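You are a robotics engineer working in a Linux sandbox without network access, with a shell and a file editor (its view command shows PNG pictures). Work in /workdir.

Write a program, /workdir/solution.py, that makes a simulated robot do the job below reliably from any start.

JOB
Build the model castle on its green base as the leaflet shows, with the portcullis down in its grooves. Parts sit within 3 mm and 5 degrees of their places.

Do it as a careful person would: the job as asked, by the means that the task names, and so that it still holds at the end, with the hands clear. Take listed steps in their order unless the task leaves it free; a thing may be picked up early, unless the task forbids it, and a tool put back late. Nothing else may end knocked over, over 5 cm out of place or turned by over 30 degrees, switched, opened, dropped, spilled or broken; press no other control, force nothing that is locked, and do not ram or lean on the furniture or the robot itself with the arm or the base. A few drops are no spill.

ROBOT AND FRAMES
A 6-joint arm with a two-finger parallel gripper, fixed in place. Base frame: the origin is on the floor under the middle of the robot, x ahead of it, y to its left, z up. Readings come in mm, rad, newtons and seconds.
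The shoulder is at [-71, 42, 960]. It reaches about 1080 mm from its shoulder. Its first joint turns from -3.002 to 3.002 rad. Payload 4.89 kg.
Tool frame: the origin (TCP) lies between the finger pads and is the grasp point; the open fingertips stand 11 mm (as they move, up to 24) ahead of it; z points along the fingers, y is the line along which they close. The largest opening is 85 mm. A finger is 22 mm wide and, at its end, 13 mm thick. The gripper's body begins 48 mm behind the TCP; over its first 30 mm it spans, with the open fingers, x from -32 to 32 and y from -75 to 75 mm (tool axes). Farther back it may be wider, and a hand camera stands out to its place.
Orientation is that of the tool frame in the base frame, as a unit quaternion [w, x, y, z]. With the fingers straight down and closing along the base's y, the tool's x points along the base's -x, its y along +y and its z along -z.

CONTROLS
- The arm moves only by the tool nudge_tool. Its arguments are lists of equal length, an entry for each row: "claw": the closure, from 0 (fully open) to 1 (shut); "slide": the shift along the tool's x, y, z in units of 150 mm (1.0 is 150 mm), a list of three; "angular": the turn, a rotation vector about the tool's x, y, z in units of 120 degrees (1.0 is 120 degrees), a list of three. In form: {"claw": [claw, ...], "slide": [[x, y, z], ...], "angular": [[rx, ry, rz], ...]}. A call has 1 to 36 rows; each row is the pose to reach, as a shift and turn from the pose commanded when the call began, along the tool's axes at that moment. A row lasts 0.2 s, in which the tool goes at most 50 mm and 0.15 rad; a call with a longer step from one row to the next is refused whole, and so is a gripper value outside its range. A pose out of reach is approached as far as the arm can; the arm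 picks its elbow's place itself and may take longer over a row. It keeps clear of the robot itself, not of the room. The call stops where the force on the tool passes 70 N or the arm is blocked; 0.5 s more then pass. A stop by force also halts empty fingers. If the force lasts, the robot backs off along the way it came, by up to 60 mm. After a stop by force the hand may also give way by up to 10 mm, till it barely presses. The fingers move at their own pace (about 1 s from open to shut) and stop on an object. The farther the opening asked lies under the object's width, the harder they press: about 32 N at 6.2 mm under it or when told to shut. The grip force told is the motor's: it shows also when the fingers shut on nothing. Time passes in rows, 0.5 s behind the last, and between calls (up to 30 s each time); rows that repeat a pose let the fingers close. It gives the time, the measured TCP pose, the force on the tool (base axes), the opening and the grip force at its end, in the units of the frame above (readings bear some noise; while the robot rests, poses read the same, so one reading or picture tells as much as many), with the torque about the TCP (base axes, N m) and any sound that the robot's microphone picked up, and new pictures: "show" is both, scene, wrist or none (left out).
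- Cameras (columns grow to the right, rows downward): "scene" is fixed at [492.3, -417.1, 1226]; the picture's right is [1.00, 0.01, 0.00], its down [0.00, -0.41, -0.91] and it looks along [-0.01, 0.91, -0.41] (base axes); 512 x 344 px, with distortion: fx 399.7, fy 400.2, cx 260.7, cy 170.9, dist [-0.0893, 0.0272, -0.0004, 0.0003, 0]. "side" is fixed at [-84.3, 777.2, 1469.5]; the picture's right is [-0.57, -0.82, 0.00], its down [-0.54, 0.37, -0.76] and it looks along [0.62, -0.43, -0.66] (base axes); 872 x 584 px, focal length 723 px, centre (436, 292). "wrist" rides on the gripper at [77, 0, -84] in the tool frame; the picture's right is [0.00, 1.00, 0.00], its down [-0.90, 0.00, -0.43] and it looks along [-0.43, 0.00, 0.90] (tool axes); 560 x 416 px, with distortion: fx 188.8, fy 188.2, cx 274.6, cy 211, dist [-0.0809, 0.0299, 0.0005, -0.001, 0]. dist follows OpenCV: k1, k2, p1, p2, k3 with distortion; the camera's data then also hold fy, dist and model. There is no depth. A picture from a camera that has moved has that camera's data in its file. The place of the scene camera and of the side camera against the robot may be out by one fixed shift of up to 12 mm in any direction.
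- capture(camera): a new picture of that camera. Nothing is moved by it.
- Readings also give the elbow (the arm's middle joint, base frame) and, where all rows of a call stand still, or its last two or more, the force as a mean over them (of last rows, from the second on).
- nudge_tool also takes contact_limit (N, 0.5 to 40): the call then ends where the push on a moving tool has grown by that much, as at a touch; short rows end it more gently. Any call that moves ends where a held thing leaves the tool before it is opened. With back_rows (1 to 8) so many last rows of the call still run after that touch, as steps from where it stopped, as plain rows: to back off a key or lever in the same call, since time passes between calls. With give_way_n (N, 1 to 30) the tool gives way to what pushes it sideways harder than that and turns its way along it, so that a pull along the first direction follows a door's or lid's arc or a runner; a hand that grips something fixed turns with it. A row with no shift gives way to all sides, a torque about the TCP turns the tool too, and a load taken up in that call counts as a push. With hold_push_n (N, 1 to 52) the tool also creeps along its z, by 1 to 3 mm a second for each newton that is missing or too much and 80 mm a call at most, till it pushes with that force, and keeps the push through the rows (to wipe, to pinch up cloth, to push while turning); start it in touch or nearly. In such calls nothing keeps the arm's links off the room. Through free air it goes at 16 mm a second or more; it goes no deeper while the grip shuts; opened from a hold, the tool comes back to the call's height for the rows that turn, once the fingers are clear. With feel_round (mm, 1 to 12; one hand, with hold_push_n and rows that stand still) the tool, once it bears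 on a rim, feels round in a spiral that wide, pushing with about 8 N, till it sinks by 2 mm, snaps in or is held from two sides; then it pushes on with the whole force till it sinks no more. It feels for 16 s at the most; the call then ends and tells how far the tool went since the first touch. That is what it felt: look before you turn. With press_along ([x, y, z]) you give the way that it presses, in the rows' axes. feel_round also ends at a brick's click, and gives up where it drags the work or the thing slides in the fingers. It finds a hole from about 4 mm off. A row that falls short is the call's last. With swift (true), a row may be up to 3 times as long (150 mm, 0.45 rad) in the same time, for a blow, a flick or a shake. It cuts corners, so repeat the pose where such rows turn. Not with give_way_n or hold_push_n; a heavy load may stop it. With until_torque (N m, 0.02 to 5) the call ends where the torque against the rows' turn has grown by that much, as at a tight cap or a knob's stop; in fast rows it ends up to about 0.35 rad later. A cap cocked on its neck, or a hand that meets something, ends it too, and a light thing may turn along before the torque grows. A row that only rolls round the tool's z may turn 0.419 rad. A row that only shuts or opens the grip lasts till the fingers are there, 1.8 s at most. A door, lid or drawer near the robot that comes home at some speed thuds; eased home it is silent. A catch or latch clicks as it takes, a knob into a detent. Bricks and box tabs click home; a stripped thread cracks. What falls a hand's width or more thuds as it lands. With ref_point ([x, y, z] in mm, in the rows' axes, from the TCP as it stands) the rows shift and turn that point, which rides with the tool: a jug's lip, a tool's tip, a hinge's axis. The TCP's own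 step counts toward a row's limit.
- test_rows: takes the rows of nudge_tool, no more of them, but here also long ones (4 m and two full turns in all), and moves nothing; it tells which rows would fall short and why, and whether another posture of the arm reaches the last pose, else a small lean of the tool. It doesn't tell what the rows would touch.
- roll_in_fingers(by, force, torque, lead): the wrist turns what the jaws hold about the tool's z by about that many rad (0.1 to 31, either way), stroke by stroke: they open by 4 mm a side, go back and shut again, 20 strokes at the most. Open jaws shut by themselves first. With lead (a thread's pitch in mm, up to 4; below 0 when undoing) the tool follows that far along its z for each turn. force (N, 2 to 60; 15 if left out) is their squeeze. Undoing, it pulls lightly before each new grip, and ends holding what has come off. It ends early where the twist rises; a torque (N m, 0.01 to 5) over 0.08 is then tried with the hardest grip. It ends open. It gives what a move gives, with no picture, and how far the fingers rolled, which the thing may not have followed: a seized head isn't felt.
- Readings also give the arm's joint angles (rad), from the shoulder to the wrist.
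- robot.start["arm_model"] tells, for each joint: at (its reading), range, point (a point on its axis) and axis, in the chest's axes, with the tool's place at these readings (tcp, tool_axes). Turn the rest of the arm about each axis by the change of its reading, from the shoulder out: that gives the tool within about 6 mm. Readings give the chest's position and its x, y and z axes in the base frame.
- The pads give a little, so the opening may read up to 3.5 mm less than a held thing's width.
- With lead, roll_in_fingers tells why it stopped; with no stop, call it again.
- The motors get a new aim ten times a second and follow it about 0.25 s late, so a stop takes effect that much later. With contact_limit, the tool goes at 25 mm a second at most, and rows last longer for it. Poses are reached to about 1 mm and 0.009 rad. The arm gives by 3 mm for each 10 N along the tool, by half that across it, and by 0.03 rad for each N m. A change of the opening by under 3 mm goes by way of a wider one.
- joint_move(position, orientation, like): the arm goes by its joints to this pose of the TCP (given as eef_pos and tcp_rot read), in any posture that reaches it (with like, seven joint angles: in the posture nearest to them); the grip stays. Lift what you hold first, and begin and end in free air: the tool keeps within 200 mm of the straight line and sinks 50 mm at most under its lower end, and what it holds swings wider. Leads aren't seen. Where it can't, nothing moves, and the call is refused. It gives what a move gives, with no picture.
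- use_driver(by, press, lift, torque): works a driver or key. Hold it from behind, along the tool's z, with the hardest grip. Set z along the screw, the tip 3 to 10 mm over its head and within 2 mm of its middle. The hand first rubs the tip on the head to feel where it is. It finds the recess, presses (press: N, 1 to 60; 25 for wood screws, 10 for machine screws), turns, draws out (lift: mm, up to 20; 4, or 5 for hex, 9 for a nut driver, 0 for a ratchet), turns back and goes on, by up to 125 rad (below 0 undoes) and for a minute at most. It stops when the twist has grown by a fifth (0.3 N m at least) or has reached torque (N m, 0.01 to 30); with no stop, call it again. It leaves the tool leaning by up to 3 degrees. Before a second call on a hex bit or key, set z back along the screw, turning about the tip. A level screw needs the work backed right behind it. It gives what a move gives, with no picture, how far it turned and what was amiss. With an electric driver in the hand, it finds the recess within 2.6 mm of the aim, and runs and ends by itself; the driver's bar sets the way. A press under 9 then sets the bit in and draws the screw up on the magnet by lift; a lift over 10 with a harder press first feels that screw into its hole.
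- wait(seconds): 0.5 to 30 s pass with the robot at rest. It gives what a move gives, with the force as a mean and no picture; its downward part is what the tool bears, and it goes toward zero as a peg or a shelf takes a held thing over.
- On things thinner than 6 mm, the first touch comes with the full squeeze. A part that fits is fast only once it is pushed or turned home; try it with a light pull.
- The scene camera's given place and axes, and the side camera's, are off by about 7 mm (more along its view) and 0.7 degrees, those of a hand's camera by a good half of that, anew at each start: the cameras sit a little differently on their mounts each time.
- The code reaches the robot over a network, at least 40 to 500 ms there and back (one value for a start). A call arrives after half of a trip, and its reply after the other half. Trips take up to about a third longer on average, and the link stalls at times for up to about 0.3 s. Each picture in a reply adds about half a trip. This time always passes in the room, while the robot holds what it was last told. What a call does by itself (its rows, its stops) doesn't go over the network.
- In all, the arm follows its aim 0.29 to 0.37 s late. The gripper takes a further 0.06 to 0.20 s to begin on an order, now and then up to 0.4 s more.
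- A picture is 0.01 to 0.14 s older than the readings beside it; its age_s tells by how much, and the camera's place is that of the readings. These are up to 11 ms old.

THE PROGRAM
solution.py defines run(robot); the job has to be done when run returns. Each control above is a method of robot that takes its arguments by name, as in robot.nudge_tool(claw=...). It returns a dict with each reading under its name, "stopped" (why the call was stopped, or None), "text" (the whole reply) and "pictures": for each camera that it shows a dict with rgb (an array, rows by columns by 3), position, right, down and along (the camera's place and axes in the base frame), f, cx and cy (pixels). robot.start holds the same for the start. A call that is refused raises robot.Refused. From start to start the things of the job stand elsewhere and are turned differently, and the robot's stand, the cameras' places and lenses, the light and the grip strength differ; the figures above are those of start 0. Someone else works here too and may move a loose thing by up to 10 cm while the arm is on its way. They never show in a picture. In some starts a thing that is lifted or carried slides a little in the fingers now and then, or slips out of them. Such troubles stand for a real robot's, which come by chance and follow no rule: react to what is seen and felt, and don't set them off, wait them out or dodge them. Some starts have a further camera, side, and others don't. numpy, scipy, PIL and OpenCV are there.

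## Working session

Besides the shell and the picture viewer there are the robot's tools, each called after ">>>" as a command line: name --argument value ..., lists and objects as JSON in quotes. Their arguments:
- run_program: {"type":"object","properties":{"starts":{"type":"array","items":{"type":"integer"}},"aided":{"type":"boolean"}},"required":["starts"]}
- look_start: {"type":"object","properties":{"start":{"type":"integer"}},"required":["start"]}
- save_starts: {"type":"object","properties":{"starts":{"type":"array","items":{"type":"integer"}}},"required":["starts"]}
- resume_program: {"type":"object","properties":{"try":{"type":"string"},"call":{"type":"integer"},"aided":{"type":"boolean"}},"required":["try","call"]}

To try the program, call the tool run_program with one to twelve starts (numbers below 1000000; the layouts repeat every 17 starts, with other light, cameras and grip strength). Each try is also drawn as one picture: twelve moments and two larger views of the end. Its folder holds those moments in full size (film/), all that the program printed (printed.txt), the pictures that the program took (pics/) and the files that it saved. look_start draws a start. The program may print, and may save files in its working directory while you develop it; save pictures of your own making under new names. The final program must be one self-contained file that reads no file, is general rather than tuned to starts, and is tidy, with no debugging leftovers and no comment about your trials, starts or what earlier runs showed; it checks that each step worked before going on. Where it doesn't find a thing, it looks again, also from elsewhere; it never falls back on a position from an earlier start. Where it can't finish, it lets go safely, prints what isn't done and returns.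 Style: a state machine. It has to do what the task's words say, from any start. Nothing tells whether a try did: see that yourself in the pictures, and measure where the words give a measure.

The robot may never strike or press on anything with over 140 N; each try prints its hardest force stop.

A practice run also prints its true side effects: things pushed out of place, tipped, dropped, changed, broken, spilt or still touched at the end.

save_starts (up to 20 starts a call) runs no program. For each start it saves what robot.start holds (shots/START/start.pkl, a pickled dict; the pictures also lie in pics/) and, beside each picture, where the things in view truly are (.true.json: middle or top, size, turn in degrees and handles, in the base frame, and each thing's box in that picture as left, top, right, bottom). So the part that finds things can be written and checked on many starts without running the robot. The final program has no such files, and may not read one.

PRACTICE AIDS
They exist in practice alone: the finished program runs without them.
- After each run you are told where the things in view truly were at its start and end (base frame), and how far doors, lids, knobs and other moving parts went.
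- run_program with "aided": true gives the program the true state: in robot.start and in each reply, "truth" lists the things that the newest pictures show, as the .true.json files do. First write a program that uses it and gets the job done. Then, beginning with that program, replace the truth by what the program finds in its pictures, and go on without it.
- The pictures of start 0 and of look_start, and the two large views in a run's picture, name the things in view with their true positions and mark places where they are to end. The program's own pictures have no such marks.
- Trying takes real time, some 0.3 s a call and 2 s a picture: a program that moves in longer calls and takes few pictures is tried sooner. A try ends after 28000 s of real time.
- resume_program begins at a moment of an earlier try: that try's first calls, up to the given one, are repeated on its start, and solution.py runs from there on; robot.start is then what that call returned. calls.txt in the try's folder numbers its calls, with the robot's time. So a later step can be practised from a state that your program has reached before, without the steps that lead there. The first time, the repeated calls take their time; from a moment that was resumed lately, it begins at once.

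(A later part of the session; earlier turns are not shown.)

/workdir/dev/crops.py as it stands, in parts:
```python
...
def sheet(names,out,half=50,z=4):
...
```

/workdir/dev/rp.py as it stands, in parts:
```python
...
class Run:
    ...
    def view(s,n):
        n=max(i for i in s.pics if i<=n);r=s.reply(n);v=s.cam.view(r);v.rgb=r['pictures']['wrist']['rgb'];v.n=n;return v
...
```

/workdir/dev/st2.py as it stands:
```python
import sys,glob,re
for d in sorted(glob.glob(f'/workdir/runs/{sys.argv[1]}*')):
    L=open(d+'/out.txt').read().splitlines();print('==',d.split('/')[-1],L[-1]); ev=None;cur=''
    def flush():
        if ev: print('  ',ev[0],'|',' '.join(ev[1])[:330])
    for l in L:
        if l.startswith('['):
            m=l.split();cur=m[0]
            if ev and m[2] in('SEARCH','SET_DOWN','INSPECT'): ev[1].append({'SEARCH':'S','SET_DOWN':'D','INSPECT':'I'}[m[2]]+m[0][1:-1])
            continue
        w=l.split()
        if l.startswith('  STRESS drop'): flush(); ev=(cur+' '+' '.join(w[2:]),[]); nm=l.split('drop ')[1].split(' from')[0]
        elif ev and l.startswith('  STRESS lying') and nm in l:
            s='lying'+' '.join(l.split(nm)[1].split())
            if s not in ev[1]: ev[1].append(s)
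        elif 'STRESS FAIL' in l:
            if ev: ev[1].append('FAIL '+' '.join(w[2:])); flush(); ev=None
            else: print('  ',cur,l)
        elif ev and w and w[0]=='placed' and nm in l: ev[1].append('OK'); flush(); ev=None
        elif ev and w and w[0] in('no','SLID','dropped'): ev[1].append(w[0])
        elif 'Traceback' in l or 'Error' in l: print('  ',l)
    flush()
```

>>> run_program --starts '[210,211,212,213,214,215]' --aided true

```text
start 210: the program ran to its end; ended at 2222 s after 916 calls; force stops 0; side effects: none; picture: runs/023_start210/film.png
truly, at the start (base frame, mm): castle base middle [430.0, 388.0, 752.0], turned -39.0 degrees; tall tower drum middle [444.0, 696.0, 768.0], turned -91.0 degrees; tall tower drum middle [345.0, 691.0, 768.0], turned -137.0 degrees; tall tower drum middle [829.0, 394.0, 768.0], turned -49.0 degrees; tall tower drum middle [752.0, 431.0, 768.0], turned 142.0 degrees; short tower drum middle [408.0, 781.0, 757.0], turned -145.0 degrees; red cone roof middle [394.0, 632.0, 761.0], turned -43.0 degrees; round battlement middle [259.0, 470.0, 749.0], turned 174.0 degrees; short castle wall middle [278.0, 585.0, 761.0], turned -136.0 degrees; gate pier middle [632.0, 552.0, 767.0], turned 125.0 degrees; short tower drum middle [627.0, 296.0, 757.0], turned 130.0 degrees; red cone roof middle [704.0, 333.0, 761.0], turned -176.0 degrees; round battlement middle [568.0, 159.0, 749.0], turned 169.0 degrees; short castle wall middle [605.0, 246.0, 761.0], turned 142.0 degrees; gate pier middle [525.0, 233.0, 767.0], turned 34.0 degrees; long castle wall middle [525.0, 615.0, 761.0], turned -37.0 degrees
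truly, at the end (base frame, mm): castle base middle [430.0, 388.0, 752.0], turned -40.0 degrees; tall tower drum middle [402.0, 488.0, 786.0], turned -134.0 degrees; tall tower drum middle [326.0, 396.0, 786.0], turned -177.0 degrees; tall tower drum middle [458.0, 287.0, 786.0], turned -66.0 degrees; tall tower drum middle [534.0, 380.0, 786.0], turned 113.0 degrees; short tower drum middle [403.0, 488.0, 825.0], turned -160.0 degrees; red cone roof middle [403.0, 488.0, 857.0], turned -101.0 degrees; round battlement middle [327.0, 396.0, 817.0], turned 97.0 degrees; short castle wall middle [364.0, 442.0, 779.0], turned -129.0 degrees; gate pier middle [422.0, 316.0, 785.0], turned -39.0 degrees; short tower drum middle [534.0, 380.0, 825.0], turned 129.0 degrees; red cone roof middle [533.0, 380.0, 857.0], turned -175.0 degrees; round battlement middle [457.0, 287.0, 817.0], turned 142.0 degrees; short castle wall middle [496.0, 334.0, 779.0], turned -129.0 degrees; gate pier middle [361.0, 367.0, 785.0], turned 140.0 degrees; long castle wall middle [469.0, 434.0, 779.0], turned -40.0 degrees

start 211: the program ran to its end; ended at 2247 s after 872 calls; force stops 0; side effects: none; picture: runs/023_start211/film.png
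truly, at the start (base frame, mm): castle base middle [590.0, 393.0, 752.0], turned -45.0 degrees; tall tower drum middle [639.0, 674.0, 768.0], turned 35.0 degrees; tall tower drum middle [462.0, 621.0, 768.0], turned -171.0 degrees; tall tower drum middle [870.0, 461.0, 768.0], turned -171.0 degrees; tall tower drum middle [929.0, 390.0, 768.0], turned -5.0 degrees; short tower drum middle [507.0, 760.0, 757.0], turned 102.0 degrees; red cone roof middle [575.0, 617.0, 761.0], turned -173.0 degrees; round battlement middle [416.0, 461.0, 749.0], turned -36.0 degrees; short castle wall middle [413.0, 582.0, 761.0], turned 146.0 degrees; gate pier middle [499.0, 556.0, 767.0], turned -178.0 degrees; short tower drum middle [874.0, 342.0, 757.0], turned -39.0 degrees; red cone roof middle [810.0, 364.0, 761.0], turned -45.0 degrees; round battlement middle [747.0, 183.0, 749.0], turned -25.0 degrees; short castle wall middle [823.0, 244.0, 761.0], turned -7.0 degrees; gate pier middle [760.0, 339.0, 767.0], turned -25.0 degrees; long castle wall middle [770.0, 547.0, 761.0], turned 153.0 degrees
truly, at the end (base frame, mm): castle base middle [590.0, 393.0, 752.0], turned -45.0 degrees; tall tower drum middle [488.0, 411.0, 786.0], turned 19.0 degrees; tall tower drum middle [572.0, 495.0, 786.0], turned -171.0 degrees; tall tower drum middle [693.0, 375.0, 786.0], turned 172.0 degrees; tall tower drum middle [608.0, 290.0, 786.0], turned -5.0 degrees; short tower drum middle [572.0, 496.0, 825.0], turned 87.0 degrees; red cone roof middle [572.0, 496.0, 857.0], turned 165.0 degrees; round battlement middle [448.0, 457.0, 749.0], turned -88.0 degrees; short castle wall middle [530.0, 453.0, 779.0], turned -135.0 degrees; gate pier middle [520.0, 379.0, 785.0], turned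 135.0 degrees; short tower drum middle [693.0, 375.0, 825.0], turned -41.0 degrees; red cone roof middle [693.0, 375.0, 857.0], turned -90.0 degrees; round battlement middle [488.0, 411.0, 817.0], turned -45.0 degrees; short castle wall middle [650.0, 333.0, 779.0], turned 45.0 degrees; gate pier middle [576.0, 322.0, 785.0], turned -45.0 degrees; long castle wall middle [633.0, 435.0, 779.0], turned -45.0 degrees

start 212: the program ran to its end; ended at 4070 s after 1207 calls; force stops 0; side effects: cs tower3 on the floor; picture: runs/023_start212/film.png
truly, at the start (base frame, mm): castle base middle [554.0, 425.0, 752.0], turned -50.0 degrees; tall tower drum middle [494.0, 691.0, 768.0], turned 132.0 degrees; tall tower drum middle [532.0, 743.0, 768.0], turned -161.0 degrees; tall tower drum middle [802.0, 498.0, 768.0], turned 129.0 degrees; tall tower drum middle [890.0, 437.0, 768.0], turned 58.0 degrees; short tower drum middle [429.0, 847.0, 757.0], turned 128.0 degrees; red cone roof middle [590.0, 706.0, 761.0], turned -144.0 degrees; round battlement middle [370.0, 592.0, 749.0], turned 34.0 degrees; short castle wall middle [399.0, 652.0, 761.0], turned -39.0 degrees; gate pier middle [364.0, 514.0, 767.0], turned 43.0 degrees; short tower drum middle [831.0, 325.0, 757.0], turned -127.0 degrees; red cone roof middle [744.0, 362.0, 761.0], turned -138.0 degrees; round battlement middle [718.0, 229.0, 749.0], turned -16.0 degrees; short castle wall middle [786.0, 287.0, 761.0], turned 125.0 degrees; gate pier middle [767.0, 553.0, 767.0], turned -172.0 degrees; long castle wall middle [689.0, 634.0, 761.0], turned -49.0 degrees
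truly, at the end (base frame, mm): castle base middle [554.0, 425.0, 752.0], turned -50.0 degrees; tall tower drum middle [546.0, 528.0, 786.0], turned 130.0 degrees; tall tower drum middle [453.0, 452.0, 786.0], turned -45.0 degrees; tall tower drum middle [654.0, 398.0, 786.0], turned 142.0 degrees; tall tower drum middle [910.0, 102.0, 20.0], turned 99.0 degrees; short tower drum middle [654.0, 398.0, 825.0], turned 96.0 degrees; red cone roof middle [545.0, 528.0, 857.0], turned -138.0 degrees; round battlement middle [453.0, 452.0, 817.0], turned -50.0 degrees; short castle wall middle [499.0, 490.0, 779.0], turned -140.0 degrees; gate pier middle [482.0, 417.0, 785.0], turned 130.0 degrees; short tower drum middle [545.0, 528.0, 825.0], turned -115.0 degrees; red cone roof middle [654.0, 398.0, 857.0], turned 144.0 degrees; round battlement middle [718.0, 229.0, 749.0], turned -16.0 degrees; short castle wall middle [608.0, 359.0, 779.0], turned -140.0 degrees; gate pier middle [534.0, 356.0, 785.0], turned -50.0 degrees; long castle wall middle [503.0, 651.0, 761.0], turned 125.0 degrees

start 213: the program ran to its end; ended at 3906 s after 1503 calls; force stops 0; side effects: wk stack0 tipped; wk stack1 tipped; wk stack1 was pushed out of place; wk stack0 was pushed out of place; picture: runs/023_start213/film.png
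truly, at the start (base frame, mm): castle base middle [432.0, 396.0, 752.0], turned -42.0 degrees; tall tower drum middle [324.0, 749.0, 768.0], turned 136.0 degrees; tall tower drum middle [493.0, 687.0, 768.0], turned -12.0 degrees; tall tower drum middle [728.0, 416.0, 768.0], turned -45.0 degrees; tall tower drum middle [783.0, 358.0, 768.0], turned 106.0 degrees; short tower drum middle [361.0, 677.0, 757.0], turned 146.0 degrees; red cone roof middle [465.0, 601.0, 761.0], turned 120.0 degrees; round battlement middle [235.0, 467.0, 749.0], turned 13.0 degrees; short castle wall middle [302.0, 609.0, 761.0], turned 51.0 degrees; gate pier middle [345.0, 563.0, 767.0], turned -37.0 degrees; short tower drum middle [608.0, 270.0, 757.0], turned 95.0 degrees; red cone roof middle [689.0, 341.0, 761.0], turned 20.0 degrees; round battlement middle [575.0, 149.0, 749.0], turned 39.0 degrees; short castle wall middle [524.0, 226.0, 761.0], turned -29.0 degrees; gate pier middle [465.0, 203.0, 767.0], turned -54.0 degrees; long castle wall middle [617.0, 574.0, 761.0], turned -41.0 degrees
truly, at the end (base frame, mm): castle base middle [432.0, 396.0, 752.0], turned -42.0 degrees; tall tower drum middle [535.0, 272.0, 768.0], turned -177.0 degrees; tall tower drum middle [409.0, 498.0, 786.0], turned -9.0 degrees; tall tower drum middle [535.0, 383.0, 786.0], turned 15.0 degrees; tall tower drum middle [329.0, 409.0, 786.0], turned 59.0 degrees; short tower drum middle [409.0, 498.0, 825.0], turned 158.0 degrees; red cone roof middle [409.0, 498.0, 857.0], turned 138.0 degrees; round battlement middle [328.0, 409.0, 817.0], turned 116.0 degrees; short castle wall middle [369.0, 453.0, 779.0], turned 48.0 degrees; gate pier middle [362.0, 378.0, 785.0], turned 138.0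 degrees; short tower drum middle [536.0, 384.0, 825.0], turned 112.0 degrees; red cone roof middle [536.0, 384.0, 857.0], turned 32.0 degrees; round battlement middle [575.0, 149.0, 749.0], turned 39.0 degrees; short castle wall middle [510.0, 286.0, 761.0], turned -123.0 degrees; gate pier middle [421.0, 324.0, 785.0], turned -42.0 degrees; long castle wall middle [472.0, 440.0, 779.0], turned -42.0 degrees

start 214: the program ran to its end; ended at 3868 s after 1172 calls; force stops 0; side effects: none; picture: runs/023_start214/film.png
truly, at the start (base frame, mm): castle base middle [555.0, 357.0, 752.0], turned -45.0 degrees; tall tower drum middle [643.0, 503.0, 768.0], turned 106.0 degrees; tall tower drum middle [547.0, 593.0, 768.0], turned -67.0 degrees; tall tower drum middle [837.0, 351.0, 768.0], turned -125.0 degrees; tall tower drum middle [799.0, 441.0, 768.0], turned 67.0 degrees; short tower drum middle [477.0, 656.0, 757.0], turned -169.0 degrees; red cone roof middle [412.0, 599.0, 761.0], turned -154.0 degrees; round battlement middle [339.0, 466.0, 749.0], turned 121.0 degrees; short castle wall middle [447.0, 735.0, 761.0], turned 176.0 degrees; gate pier middle [389.0, 420.0, 767.0], turned -48.0 degrees; short tower drum middle [856.0, 262.0, 757.0], turned 16.0 degrees; red cone roof middle [724.0, 303.0, 761.0], turned -132.0 degrees; round battlement middle [632.0, 132.0, 749.0], turned 11.0 degrees; short castle wall middle [697.0, 188.0, 761.0], turned -171.0 degrees; gate pier middle [781.0, 230.0, 767.0], turned -57.0 degrees; long castle wall middle [708.0, 530.0, 761.0], turned 122.0 degrees
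truly, at the end (base frame, mm): castle base middle [555.0, 357.0, 752.0], turned -45.0 degrees; tall tower drum middle [537.0, 460.0, 786.0], turned 122.0 degrees; tall tower drum middle [453.0, 375.0, 786.0], turned -81.0 degrees; tall tower drum middle [802.0, 257.0, 760.0], turned -118.0 degrees; tall tower drum middle [657.0, 339.0, 786.0], turned 64.0 degrees; short tower drum middle [537.0, 459.0, 825.0], turned 176.0 degrees; red cone roof middle [657.0, 339.0, 857.0], turned 49.0 degrees; round battlement middle [453.0, 375.0, 817.0], turned 45.0 degrees; short castle wall middle [615.0, 297.0, 779.0], turned -135.0 degrees; gate pier middle [484.0, 343.0, 785.0], turned 135.0 degrees; short tower drum middle [657.0, 339.0, 825.0], turned 48.0 degrees; red cone roof middle [537.0, 459.0, 857.0], turned -90.0 degrees; round battlement middle [632.0, 132.0, 749.0], turned 11.0 degrees; short castle wall middle [495.0, 417.0, 779.0], turned -135.0 degrees; gate pier middle [541.0, 286.0, 785.0], turned -45.0 degrees; long castle wall middle [598.0, 400.0, 779.0], turned -45.0 degrees

start 215: the program ran to its end; ended at 1828 s after 751 calls; force stops 0; side effects: none; picture: runs/023_start215/film.png
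truly, at the start (base frame, mm): castle base middle [484.0, 286.0, 752.0], turned -45.0 degrees; tall tower drum middle [372.0, 633.0, 768.0], turned -155.0 degrees; tall tower drum middle [500.0, 599.0, 768.0], turned 4.0 degrees; tall tower drum middle [888.0, 290.0, 768.0], turned -58.0 degrees; tall tower drum middle [796.0, 257.0, 768.0], turned -64.0 degrees; short tower drum middle [315.0, 354.0, 757.0], turned -125.0 degrees; red cone roof middle [553.0, 547.0, 761.0], turned -89.0 degrees; round battlement middle [250.0, 402.0, 749.0], turned 52.0 degrees; short castle wall middle [308.0, 506.0, 761.0], turned 60.0 degrees; gate pier middle [618.0, 432.0, 767.0], turned 32.0 degrees; short tower drum middle [766.0, 174.0, 757.0], turned -25.0 degrees; red cone roof middle [704.0, 242.0, 761.0], turned -24.0 degrees; round battlement middle [604.0, 45.0, 749.0], turned -36.0 degrees; short castle wall middle [673.0, 137.0, 761.0], turned 0.0 degrees; gate pier middle [574.0, 385.0, 767.0], turned 101.0 degrees; long castle wall middle [731.0, 405.0, 761.0], turned 130.0 degrees
truly, at the end (base frame, mm): castle base middle [484.0, 287.0, 752.0], turned -45.0 degrees; tall tower drum middle [381.0, 304.0, 786.0], turned 177.0 degrees; tall tower drum middle [466.0, 389.0, 786.0], turned -25.0 degrees; tall tower drum middle [502.0, 184.0, 786.0], turned -86.0 degrees; tall tower drum middle [587.0, 269.0, 786.0], turned -34.0 degrees; short tower drum middle [587.0, 270.0, 825.0], turned -110.0 degrees; red cone roof middle [466.0, 388.0, 857.0], turned -108.0 degrees; round battlement middle [381.0, 304.0, 817.0], turned 0.0 degrees; short castle wall middle [544.0, 227.0, 779.0], turned 45.0 degrees; gate pier middle [413.0, 273.0, 785.0], turned 135.0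 degrees; short tower drum middle [466.0, 389.0, 825.0], turned 5.0 degrees; red cone roof middle [587.0, 270.0, 857.0], turned -28.0 degrees; round battlement middle [501.0, 184.0, 817.0], turned -90.0 degrees; short castle wall middle [424.0, 347.0, 779.0], turned 45.0 degrees; gate pier middle [470.0, 216.0, 785.0], turned -46.0 degrees; long castle wall middle [527.0, 329.0, 779.0], turned 135.0 degrees
```

```bash
cd /workdir/dev; python3 st2.py 023
```

```text
== 023_start210 cpu 342 calls 916
   [44] keep from [148. 240. 107.] | dropped S48 OK
   [85] tall drum from [-130. 91. 68.] | dropped S89 lying[0. 1. 0.] [-206. 109. 20.] OK
   [167] tall drum from [250. 213. 73.] | dropped S171 lying[0. 1. 0.] [-206. 109. 20.] lying[0. 1. 0.] [131. 183. 20.] D192 S201 lying[0. 1. 0.] [-100. 150. 20.] D221 S228 OK
   [496] portcullis from [-112. -1. 82.] | dropped S500 S507 S515 S523 S531 S539 S547 S555 FAIL portcullis I could not find a missing part
   [662] battlement from [-138. -52. 96.] | dropped S666 OK
== 023_start211 cpu 1112 calls 872
   [169] long wall from [ 5. 124. 66.] | dropped S173 lying[0. 1. 0.] [ -4. 152. 7.] S179 lying[0. 1. 0.] [-145. 451. 7.] S202 S209 S232 lying[-0.2 1. 0.2] [ -4. 152. 21.] D266 S273 lying[-1. -0. -0.] [169. 26. 64.] D288 S296 OK
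   [360] short wall from [142. 14. 72.] | dropped S364 OK
   [401] gate pier from [-157. 34. 55.] | dropped S405 OK
   [472] portcullis from [-122. -27. 93.] | dropped S476 S483 S491 S499 S507 S515 S523 S531 FAIL portcullis I could not find a missing part
   [569] battlement from [-131. -67. 92.] | dropped S573 OK
   [627]   STRESS FAIL battlement there is no way to take hold of the battlement
   [663] short drum from [239. 165. 44.] | dropped S667 S674 OK
   [733] cone roof from [-169. 148. 80.] | dropped S737 S743 OK
== 023_start212 cpu 2881 calls 1207
   [68] tall drum from [-207. 109. 27.] | dropped S72 OK
   [115] tall drum from [101. 212. 51.] | dropped S119 OK
   [175] tall drum from [-202. 109. 39.] | dropped S179 OK
   [215] tall drum from [204. 254. 74.] | dropped S219 S225 S248 S271 S294 lying[0. 1. 0.] [ 361. -127. 20.] no S325 S332 S354 FAIL tall drum I could not find a missing part
   [364] long wall from [-68. 226. 52.] | dropped S368 lying[ 0. 0. -1.] [-79. 224. 21.] S375 lying[ 0. 0. -1.] [-78. 224. 21.] D408 S415 lying[ 1. 0. -0.] [-158. 91. 64.] S421 no S450 lying[-1. 0. 0.] [-158. 91. 64.] S456 D488 S495 S502 FAIL long wall I could not find a missing part
   [707] short drum from [190. 133. 66.] | dropped S711 S717 OK
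   [776] short drum from [-259. 141. 65.] | dropped S780 S787 OK
   [845] cone roof from [-151. 154. 75.] | dropped S849 S855 OK
   [915] cone roof from [ 98. 67. 129.] | dropped S919 lying[ 0. 0.8 -0.5] [ 26. 149. 12.] S925 D959 S966 S973 OK
   [1031] keep roof from [ 71. 114. 150.] | dropped S1035 S1041 OK
   [1096] turret from [-19. 100. 96.] | dropped S1100 lying[0. 1. 0.] [-55. 170. 11.] S1107 D1142 S1148 S1155 OK
== 023_start213 cpu 2788 calls 1503
   [115] tall drum from [-243. 110. 81.] | dropped S119 lying[0. 1. 0.] [-328. 58. 20.] S125 lying[0. 1. 0.] [-329. 58. 20.] S149 OK
   [535]   STRESS FAIL tall drum I could not find a missing part
   [574] short wall from [-228. 65. 101.] | dropped S578 S584 OK
   [652] short wall from [116. -8. 81.] | dropped S656 S662 S685 S692 FAIL short wall there is no way to take hold of the short wall
   [748] gate pier from [ 71. -79. 50.] | dropped S752 lying[ 0. -0. 1.] [ 74. -78. 45.] S759 OK
   [823] portcullis from [-127. -13. 71.] | dropped S827 S833 S857 S863 S887 S893 S917 S923 FAIL portcullis I could not find a missing part
   [1350] turret from [150. 11. 91.] | dropped S1354 lying[0. 1. 0.] [150. 60. 11.] S1361 D1397 S1404 lying[0. 1. 0.] [172. 110. 11.] S1411 D1444 S1450 S1457 OK
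== 023_start214 cpu 2095 calls 1172
   [140] tall drum from [196. 95. 71.] | dropped S144 lying[0. 1. 0.] [244. 112. 20.] S150 lying[0. 1. 0.] [244. 111. 20.] S157 FAIL tall drum there is no way to take hold of the tall drum
   [416] gate pier from [191. 35. 63.] | dropped S420 lying[-1. 0. 0.] [258. 29. 24.] S427 D459 S465 S472 OK
   [526] portcullis from [-174. -21. 55.] | dropped S530 S537 no S567 S573 no S604 S611 S636 S643 FAIL portcullis I could not find a missing part
   [721] short drum from [280. 147. 65.] | dropped S725 S732 SLID D765 SLID S770 S777 OK
   [831] cone roof from [-190. 66. 76.] | dropped S835 lying[ 0. 0.8 -0.5] [-185. 61. 12.] S841 OK
   [944] cone roof from [-147. 67. 148.] | dropped S948 S954 OK
   [1011] keep roof from [ 43. 137. 107.] | dropped S1015 S1021 OK
== 023_start215 cpu 318 calls 751
   [42] keep from [ 89. 171. 25.] | SLID D46 S50 OK
   [87] tall drum from [-164. 168. 51.] | dropped S91 OK
   [218] short wall from [-240. 24. 76.] | dropped S222 lying[0. 1. 0.] [-283. 36. 7.] OK
   [296] short wall from [-136. 86. 93.] | dropped S300 OK
   [452] battlement from [-224. -81. 50.] | dropped S456 OK
   [521] short drum from [-129. -11. 105.] | dropped S525 lying[0. 1. 0.] [-307. -87. 21.] OK
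   [607] short drum from [-186. 110. 72.] | dropped S611 OK
   [650] cone roof from [-120. 179. 70.] | dropped S654 OK
```

```bash
cd /workdir/dev; cat > t61.py <<'E'
from rp import *
ims=[]
for name,n in (('023_start210',500),('023_start211',476),('023_start213',827),('023_start214',530)):
    R=Run(name); ns=[i for i in R.pics if i>n][:5]
    for i in (ns[0],ns[2],ns[4]): ims.append(cv2.putText(R.view(i).rgb[...,::-1].copy(),f'{name[-3:]} {i}',(5,20),0,.7,(0,255,255),2))
sheet(ims,3)
E
python3 t61.py
```

```text
(no output)
```

View /workdir/v/a.png

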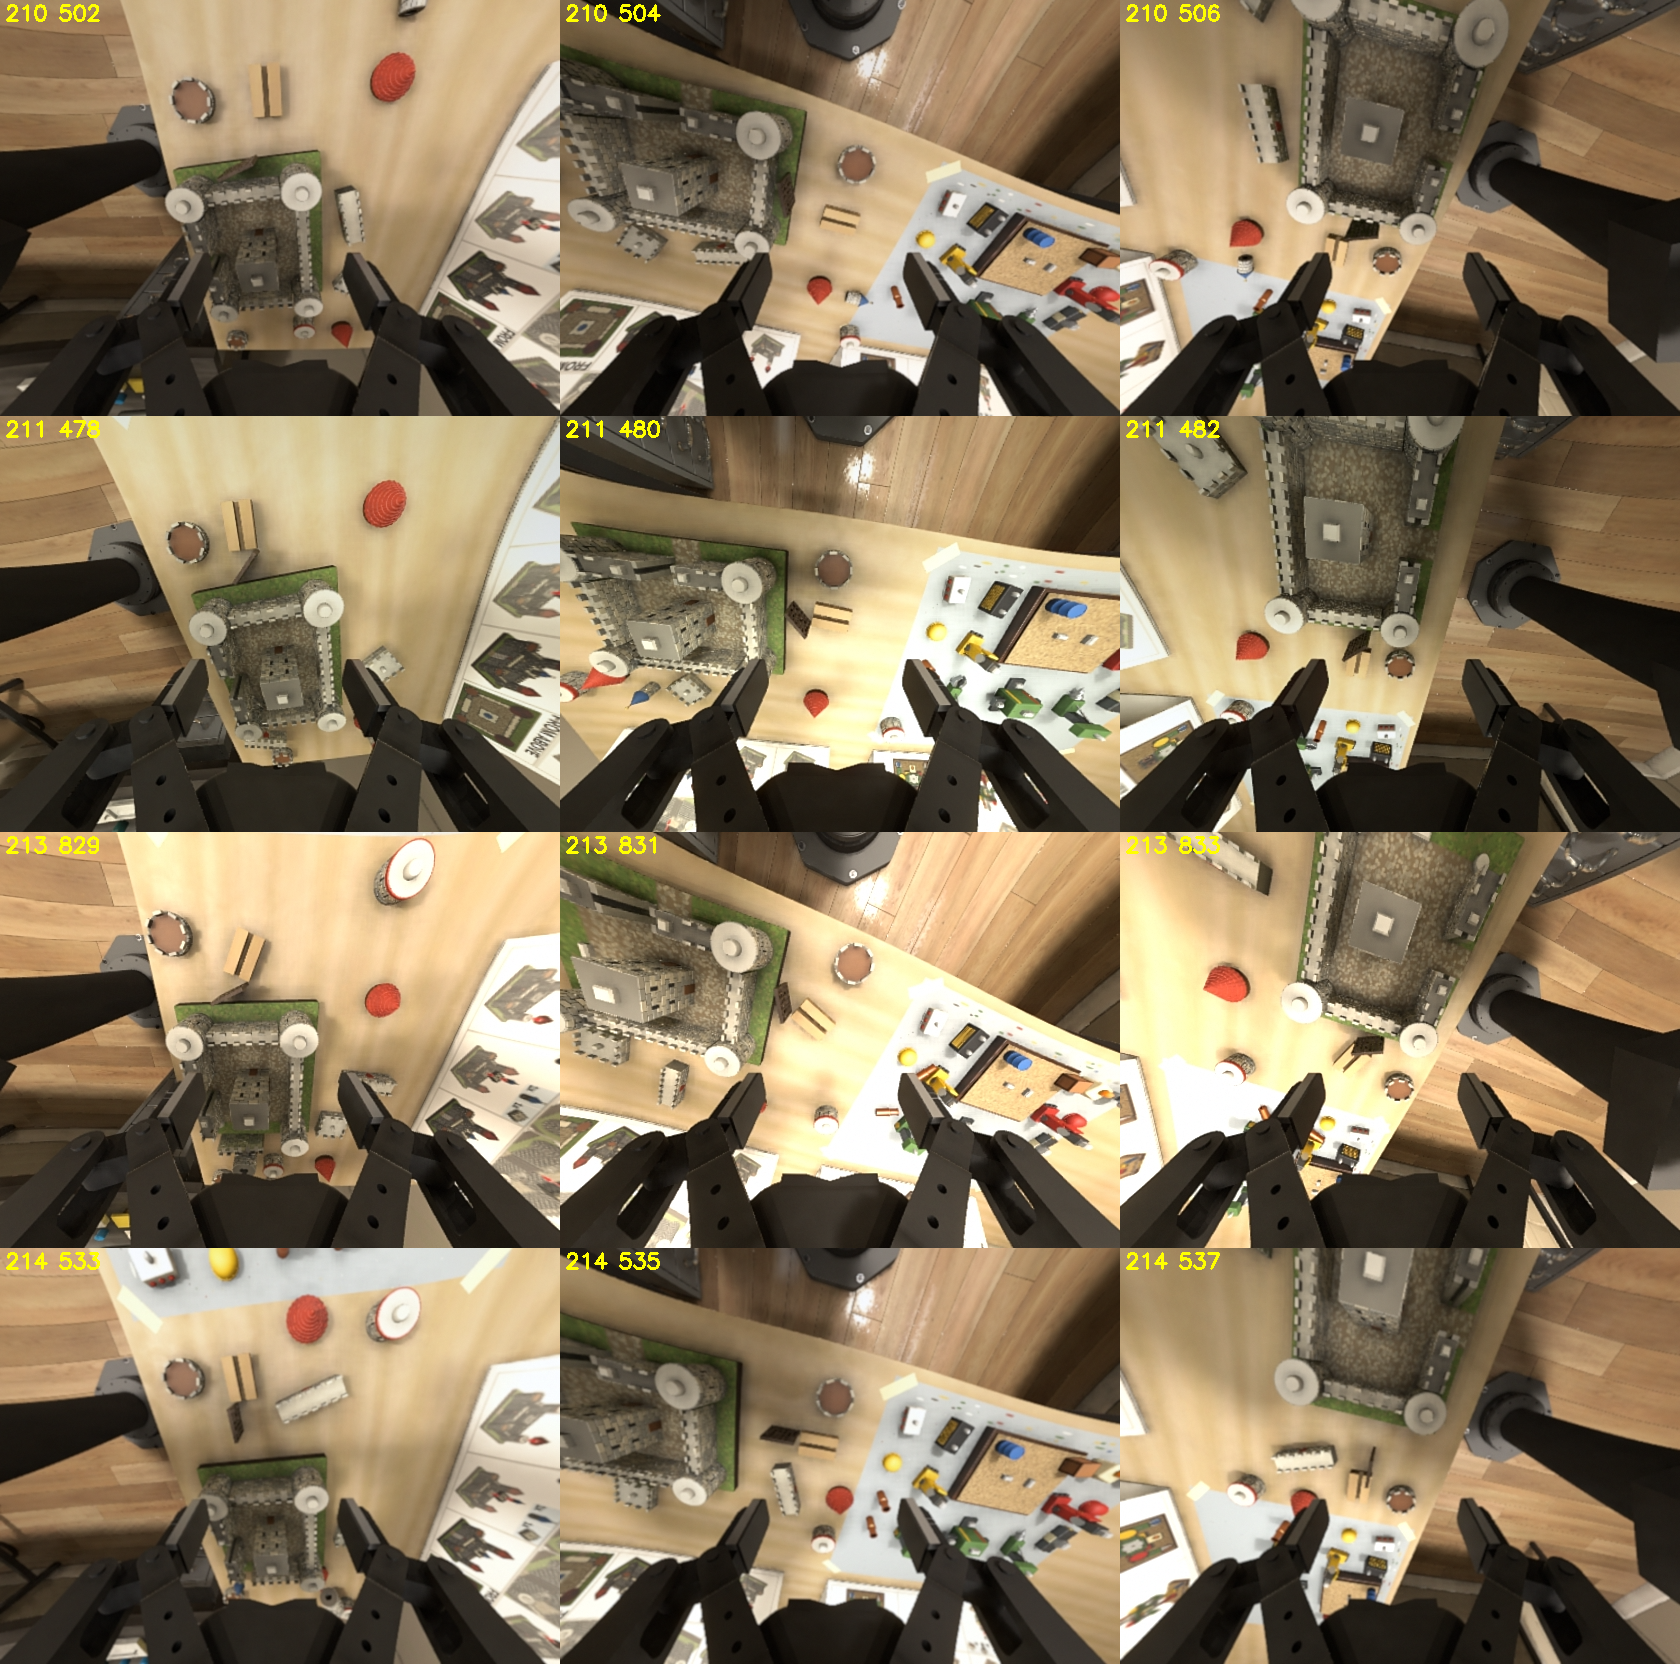

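```bash
cd /workdir/dev; sed -n '/^\[500\]/,/^\[515\]/p' ../runs/023_start210/all.txt | cut -c1-200; for x in "211 476 483" "213 827 857" "214 530 573"; do set -- $x; echo == $1; sed -n "/^\[$2\]/,/^\[$3\]/p" ../runs/023_start$1/all.txt | grep -v review | cut -c1-200; done; cat t57.py
```

```text
[500] 1257s SEARCH portcullis
  review cone roof 2 0.93 0.7
  review battlement 5 0.73 0.3
  review lintel 4 0.78 0.9
   portcullis in its holder [(1.02, True), (0.95, False), (0.76, False)]
  search [] 
  STRESS lying turret [0. 1. 0.] [-253.  181.   11.]
[506] 1278s PLAN portcullis
  errand [-183.   36.    3.] cost 17.2 open 26 lean 0 
[506] 1278s APPROACH portcullis
  follow 0.7 6.5 1.3 col 0.81 bare 0.09
[507] 1284s SEARCH portcullis
  review cone roof 4 0.92 0.3
  review battlement 5 0.74 0.4
  review turret 3 0.86 1.0
  review lintel 3 0.77 0.6
   portcullis in its holder [(1.09, True), (1.02, False), (1.01, False)]
  search [] 
  STRESS lying turret [0. 1. 0.] [-254.  181.   11.]
[514] 1306s PLAN portcullis
  errand [-183.   36.    3.] cost 17.2 open 26 lean 0 
[514] 1306s APPROACH portcullis
  follow 0.7 7.0 0.9 col 0.8 bare 0.09
[515] 1312s SEARCH portcullis
== 211
[476] 1245s SEARCH portcullis
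   portcullis in its holder [(0.98, True), (0.92, False), (0.82, False)]
  search [] 
[482] 1263s PLAN portcullis
  errand [-177.  -11.    3.] cost 16.9 open 26 lean 0 
[482] 1263s APPROACH portcullis
  follow 0.66 7.3 0.2 col 0.79 bare 0.08
[483] 1270s SEARCH portcullis
== 213
[827] 1992s SEARCH portcullis
   tall drum [(0.84, False)]
   portcullis in its holder [(0.95, True), (0.82, False), (0.8, False)]
   battlement [(0.74, False)]
   short wall [(0.79, False)]
  propped tall drum []
  propped battlement []
  propped short wall []
  search [('tall drum', -1), ('battlement', -1), ('short wall', -1)] TRUTH tall tower drum [ 0.  1. -1.] tilt 180
[833] 2011s SEARCH portcullis
   tall drum [(0.8, False)]
   portcullis in its holder [(0.94, True), (0.9, False), (0.89, False)]
   battlement [(0.69, False)]
   short wall [(0.74, False)]
  propped tall drum []
  propped battlement []
  propped short wall []
  search [('tall drum', -1), ('battlement', -1), ('short wall', -1)] TRUTH tall tower drum [ 0.  1. -1.] tilt 180
[856] 2098s PLAN portcullis
  errand [-169.    2.    3.] cost 16.8 open 26 lean 0 
[856] 2098s APPROACH portcullis
  follow 0.73 6.0 1.5 col 0.7 bare 0.01
[857] 2133s SEARCH portcullis
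== 214
[530] 1599s SEARCH portcullis
   tall drum [(0.9, False)]
   portcullis in its holder [(1.04, True), (0.99, False), (0.84, False)]
   battlement []
  propped tall drum []
  propped battlement []
  search [('tall drum', -1), ('battlement', -2)] TRUTH tall tower drum [-1. -0.  0.] tilt 90
  STRESS lying tall drum [0. 1. 0.] [244. 111.  20.]
  STRESS lying battlement [-0.1 -0.8 -0.6] [ 337. -107.   47.]
[537] 1616s SEARCH portcullis
   tall drum [(0.82, False)]
   portcullis in its holder [(1.03, True), (0.83, False), (0.74, False)]
   battlement []
  propped tall drum []
  propped battlement []
  search [('tall drum', -1), ('battlement', -2)] TRUTH tall tower drum [-1.  0.  0.] tilt 90
  STRESS lying tall drum [0. 1. 0.] [244. 111.  20.]
  STRESS lying battlement [-0.1 -0.8 -0.6] [ 337. -107.   47.]
[560] 1704s PLAN portcullis
  errand [-222.  -10.    3.] cost 17.5 open 26 lean 0 
[560] 1704s APPROACH portcullis
  follow 0.63 0.6 1.3 col 0.82 bare 0.13
[562] 1744s GRASP portcullis
  follow 0.67 6.5 0.5 col 0.82 bare 0.16
  no grasp None [-5.   3.9 -1.4]
[567] 1751s SEARCH portcullis
   tall drum [(0.79, False)]
   portcullis in its holder [(1.07, True), (0.84, False), (0.84, False)]
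   battlement []
  propped tall drum []
  propped battlement []
  search [('tall drum', -1), ('battlement', -2)] TRUTH tall tower drum [-1.  0.  0.] tilt 90
  STRESS lying tall drum [0. 1. 0.] [244. 111.  20.]
  STRESS lying battlement [-0.1 -0.8 -0.6] [ 337. -107.   47.]
[573] 1767s SEARCH portcullis
from rp import *
import time
def surface_points(chart, views):
    grains=[patterns(v)[0] for v in views]; heights=np.arange(0,100,2.0); A=[]
    for height in heights:
        maps=[chart.flatten(v,g,height) for v,g in zip(views,grains)]
        total,power,count=(sum(g**k*shown for g,shown in maps) for k in (1,2,0))
        A.append(blur(total**2-power,2.5)/blur(np.maximum(count-1,1)*power+1,2.5))
    A=np.array(A); return A.max(0),heights[A.argmax(0)]
CASES=(('019_start200',None,LONG_WALL),('019_start202',None,LONG_WALL),('019_start203',None,KEEP),('019_start204',None,KEEP),('019_start205',None,KEEP),('019_start207',331,SHORT_WALL))
def case(name,n,sh):
    R=Run(name); ns=[k for k in R.pics if k<=(n or R.snaps[-1]['n'])][-5:]; S=R.scene(ns[0]); V=[R.view(k) for k in ns]
    S.loose=[t for t in S.loose if t.shape is not sh or tilt(t.pose)<.1 and sh is not KEEP and sh is not LONG_WALL]
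    mid=np.mean([v.tool[:3,3] for v in V],0); mid[2]=S.table
    return R,S,V,mid
if __name__=='__main__':
  ims=[]
  for name,n,sh in CASES:
    R,S,V,mid=case(name,n,sh)
    chart=S.chart_around(mid,150,1.5); t0=time.time(); a,h=surface_points(chart,V); print(name,time.time()-t0)
    im=cv2.applyColorMap(np.uint8(h*2.5),cv2.COLORMAP_TURBO); im[a<0.3]=0
    ims+=[cv2.resize(x[::-1],None,fx=1.6,fy=1.6,interpolation=0) for x in (im,cv2.cvtColor(np.uint8(np.clip(a,0,1)*255),cv2.COLOR_GRAY2BGR))]
  sheet(ims,4)
```

```bash
cd /workdir/dev; p(){ echo "== $1"; awk -v a=$2 -v b=$3 '/^\[/{n=substr($1,2)+0} n>=a&&n<=b' ../runs/023_start$1/out.txt | grep -v "^\[.*\(PLAN\|APPROACH\|LIFT\)" | cut -c1-170; }; p 211 569 630; p 213 149 300
```

```text
== 211
[569] 1486s CARRY battlement
  STRESS drop battlement from [-131.  -67.   92.]
  dropped battlement [ 34. -23.  92.]
[573] 1496s SEARCH battlement
  confirm battlement 0 340 [(0, 340), (0, 340), (0, 340), (0, 339), (180, 120), (180, 119)]
  search [] 
  errand [259. -38.   0.] cost 9.7 open 67 lean 0 
  follow 0.73 0.2 0.1 col 0.77 bare 0.0
[580] 1529s GRASP battlement
  follow 0.74 0.5 0.1 col 0.7 bare 0.01
  closed 44.7 45 [ 0.1  0.5 -0.8] [-0.9  0.   1.2]
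  gripped 0.77 [-0.3  0.1  0. ] 0.1
  in hand 0.73 [-0.1 -0.1  0. ] [ 0.   0.5 -0.1] 20.1 like 0.87 0.10
[590] 1544s CARRY battlement
  in hand 0.72 [ 0.1 -0.1 -0. ] [ 0.   0.6 -0.1] 20.1 like 0.66 0.10
  castle 0.84 [-0.7  0.1] 0.0
[592] 1561s SEAT battlement
  in hand 0.72 [ 0.1 -0.1 -0. ] [ 0.   0.7 -0.2] 19.8 like 0.72 0.08
  castle 0.84 [ 0.7 -0.1] -0.0
  over [ 0.3 -0.1  8.8] None
  press [-0.2  0.3  0.1] [ 0.1 -0.4  0.7] stop
[603] 1573s RELEASE battlement
  castle 0.77 [-0.1  0.1] 0.0
  
  placed battlement 0.69 [ 0.6  0.3 -0.7] 1.4
  errand [-145.  -55.    0.] cost inf open 0 lean 180 
[607] 1579s SEARCH battlement
  confirm battlement 0 328 [(0, 328), (0, 328), (0, 328), (0, 328), (180, 127), (180, 126)]
  search [] 
  errand [-145.  -55.    0.] cost inf open 0 lean 180 
[613] 1595s SEARCH battlement
  confirm battlement 0 333 [(0, 333), (0, 333), (0, 333), (0, 333), (180, 124), (180, 123)]
  search [] 
  errand [-145.  -55.    0.] cost inf open 0 lean 180 
[620] 1623s SEARCH battlement
  confirm battlement 0 336 [(0, 337), (0, 337), (0, 336), (0, 336), (180, 126), (180, 124)]
  search [] 
  errand [-145.  -55.    0.] cost inf open 0 lean 180 
[627] 1649s GIVE_UP battlement
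  STRESS FAIL battlement there is no way to take hold of the battlement
  errand [-319.  201.    0.] cost 8.8 open 63 lean 0 
  follow 0.84 0.3 0.1 col 0.71 bare 0.0
[628] 1666s GRASP short drum
  follow 0.83 0.9 0.6 col 0.65 bare 0.0
  closed 39.1 41 [-0.8  0.2 -0.3] [ 0.5 -0.1 -0.4]
  gripped 0.83 [ 0.1  0.1 -0. ] 0.0
== 213
[149] 432s SEARCH tall drum
  confirm tall drum 0 363 [(0, 363), (0, 363), (0, 363), (0, 363), (90, -10), (90, -19)]
  search [] TRUTH tall tower drum [ 0.  0. -0.] tilt 90
  STRESS lying tall drum [0. 1. 0.] [-329.   58.   20.]
  errand [206. 249.   0.] cost 10.8 open 62 lean 0 
  follow 0.81 0.3 0.1 col 0.9 bare 0.01
[156] 455s GRASP tall drum
  follow 0.83 0.2 0.8 col 0.81 bare 0.03
  closed 39.5 40 [-0.2 -0.5 -0.4] [0.5 0.3 0.7]
  gripped 0.8 [-0.3 -0.1  0. ] 0.0
  in hand 0.84 [0.1 0.3 0. ] [-0.5  0.2  0. ] 38.0 like 0.87 0.07
[163] 466s CARRY tall drum
  in hand 0.83 [ 0.4 -0.   0.1] [-0.1  1.   0. ] 38.1 like 0.59 0.07
  castle 0.85 [-0.5 -0.3] -0.1
[165] 489s SEAT tall drum
  in hand 0.85 [0.5 0.1 0. ] [-0.1  1.2  0. ] 37.4 like 0.57 0.06
  castle 0.84 [ 0.1 -0.2] -0.1
  over [-0.1 -0.3  9.5] None
  press [ 0.  -0.2 -0.2] [-0.9 -0.2  0.6] stop
[171] 497s RELEASE tall drum
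  castle 0.85 [-0.3  0.4] 0.1
  TRUTH tall tower drum [ 0.  0. -0.] tilt 90
  placed tall drum 0.9 [0.1 0.1 0. ] 0.1
  errand [-306.   40.   20.] cost 33.6 open 62 lean 45 NOTE detour
[176] 511s SEARCH tall drum
  confirm short drum 0 595 [(0, 595), (0, 595), (0, 595), (0, 595), (180, 182), (180, 182)]
  search [] TRUTH tall tower drum [-0. -0. -0.] tilt 90
  STRESS lying tall drum [0. 1. 0.] [-328.   59.   20.]
  errand [-306.   41.   20.] cost 33.6 open 62 lean 45 NOTE detour
  follow 0.81 0.2 0.7 col 0.78 bare 0.0
[183] 540s GRASP tall drum
  no grasp stopped in row 1: the force on the tool changed by as much as was asked; the commanded pose now lies on the row's line, as far along as the tool got [ -0.5   0
[187] 545s SEARCH tall drum
  confirm tall drum 90 310 [(90, 321), (90, 310), (90, 77), (0, 52), (0, 52), (0, 52)]
  search [] TRUTH tall tower drum [-6.  5. -0.] tilt 90
  STRESS lying tall drum [0. 1. 0.] [-322.   54.   20.]
  errand [-344.   72.   20.] cost 35.8 open 62 lean 45 NOTE detour
  follow 0.76 1.0 1.0 col 0.87 bare 0.01
[195] 577s GRASP tall drum
  no grasp stopped in row 1: the force on the tool changed by as much as was asked; the commanded pose now lies on the row's line, as far along as the tool got [-0.3  0.6
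[200] 585s SEARCH tall drum
  confirm tall drum 90 321 [(90, 321), (90, 308), (0, 78), (0, 78), (0, 78), (0, 78)]
  search [] TRUTH tall tower drum [-0.  1. -0.] tilt 90
  STRESS lying tall drum [0. 1. 0.] [-328.   58.   20.]
  errand [-306.   40.   20.] cost 34.3 open 62 lean 45 NOTE detour
  follow 0.79 0.8 0.3 col 0.82 bare 0.0
[207] 615s GRASP tall drum
  no grasp stopped in row 1: the force on the tool changed by as much as was asked; the commanded pose now lies on the row's line, as far along as the tool got [ -0.4  -0
[212] 622s SEARCH tall drum
  confirm tall drum 90 311 [(90, 318), (90, 311), (90, 61), (0, 39), (0, 39), (0, 39)]
  search [] TRUTH tall tower drum [-6.  5. -0.] tilt 90
  STRESS lying tall drum [0. 1. 0.] [-322.   54.   20.]
  errand [-344.   72.   20.] cost 36.5 open 62 lean 38 NOTE detour
  follow 0.75 0.1 0.1 col 0.87 bare 0.02
[220] 659s GRASP tall drum
  follow 0.79 0.2 0.0 col 0.88 bare 0.0
  closed 39.3 40.229166666666664 [ 0.2  0.4 -0.2] [-0.1  0.3  4. ]
  gripped 0.81 [-0.1 -0.  -0.1] 0.0
  in hand 0.81 [-0.6 -0.   0.5] [ 0.1 -1.1 -0.1] 36.1 like 0.96 0.38
[230] 674s SET_DOWN tall drum
  set down at [-52. 183.  38.] 6.0
  in hand 0.81 [-0.5 -0.   0.7] [-0.1 -1.7  0.1] 36.6 like 0.80 0.31
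  set down True [-0.7 -0.1 -7.5]
[236] 703s SEARCH tall drum
  search [] TRUTH tall tower drum [-0. -0. -1.] tilt 180
  errand [-45. 187.   0.] cost 8.9 open 62 lean 0 
  follow 0.75 3.5 0.3 col 0.93 bare 0.0
[244] 730s GRASP tall drum
  follow 0.63 0.6 0.1 col 0.94 bare 0.0
  closed 39.2 40 [-0.2  0.3 -0.5] [-0.2  0.3  0.6]
  gripped 0.58 [-1.7 -0.4 -0. ] 0.0
  in hand 0.75 [-3.4 -0.6 -0.1] [ 0.9 -3.3  0.1] 38.1 like 0.97 0.08
[252] 743s CARRY tall drum
  in hand 0.74 [-3.9 -0.2 -0.2] [ 0.5 -3.7  0.1] 37.9 like 0.64 0.15
  castle 0.83 [0.2 0.2] -0.1
[254] 759s SEAT tall drum
  in hand 0.72 [-3.8 -0.2 -0.2] [ 0.6 -3.7  0.1] 37.7 like 0.64 0.16
  castle 0.81 [ 0.4 -0. ] 0.1
  over [-0.1 -0.2  8.9] None
  press [ 0.3 -0.3  6.8] [0.3 0.1 0.5] stop
  over [0.2 0.5 8.6] None
  press [1.2 1.4 6.9] [-0.3  0.   0.4] stop
  over [-1.1  0.5  8.6] None
  press [-1.1  0.6  6.7] [-0.3 -0.3 -0.4] stop
  over [ 0.5 -1.   8.6] None
  press [ 0.1 -1.4  6.8] [-0.1  0.1  0.2] stop
  over [0.1 1.4 8.9] None
  press [-0.4  0.8  6.9] [ 0.4 -0.2  0.9] stop
  over [-1.4 -0.1  8.6] None
  press [-1.1  0.   6.6] [-1.6  0.1  1. ] stop
  over [ 1.3 -0.3  8.7] None
  press [ 0.8 -0.8  7.1] [-0.4  0.  -0.2] stop
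[293] 799s CARRY tall drum
  in hand 0.74 [-3.7 -0.3 -0.2] [ 0.6 -3.6  0.1] 37.7 like 0.63 0.14
  castle 0.83 [-0.3 -0.2] -0.0
[294] 801s SEAT tall drum
  in hand 0.72 [-3.8 -0.2 -0.2] [ 0.5 -3.7  0.1] 37.8 like 0.63 0.12
  castle 0.8 [0.2 0.1] -0.0
  over [ 0.4 -0.3  8.5] None
  press [ 0.3 -0.2  6.9] [-0.2  0.8  0.7] stop
  over [2.  1.4 8.4] None
  press [2.2 1.7 6.7] [0.1 0.2 0.1] stop
  over [-2.7  0.7  8.4] None
  press [-2.7  1.   7. ] [-0.5 -0.6  0.2] stop
  over [ 0.4 -2.3  8.2] None
  press [ 0.4 -2.7  5.2] [-0.3 -0.4 -1.2] stop
  press [ 0.3 -2.8  4.9] [-0.8 -1.2 -1.1] stop
  press [ 0.1 -3.2  4.3] [-1.2 -1.1 -0.7] stop
  press [ 0.1 -3.3  4.3] [ 0.1 -2.3  0.1] stop
  press [-0.  -3.5  3.8] [-0.8 -1.3 -0.6] stop
  over [-1.1  2.1  8.9] None
  press [-0.9  2.2  6.9] [0.  0.4 0.7] stop
  over [-2.1 -1.3  8.5] None
  press [-1.9 -1.   6.4] [-0.5 -0.2 -0.8] stop
  over [ 1.4 -0.9  8.6] None
  press [ 1.5 -0.6  7. ] [ 0.2 -1.4  0.7] stop
```

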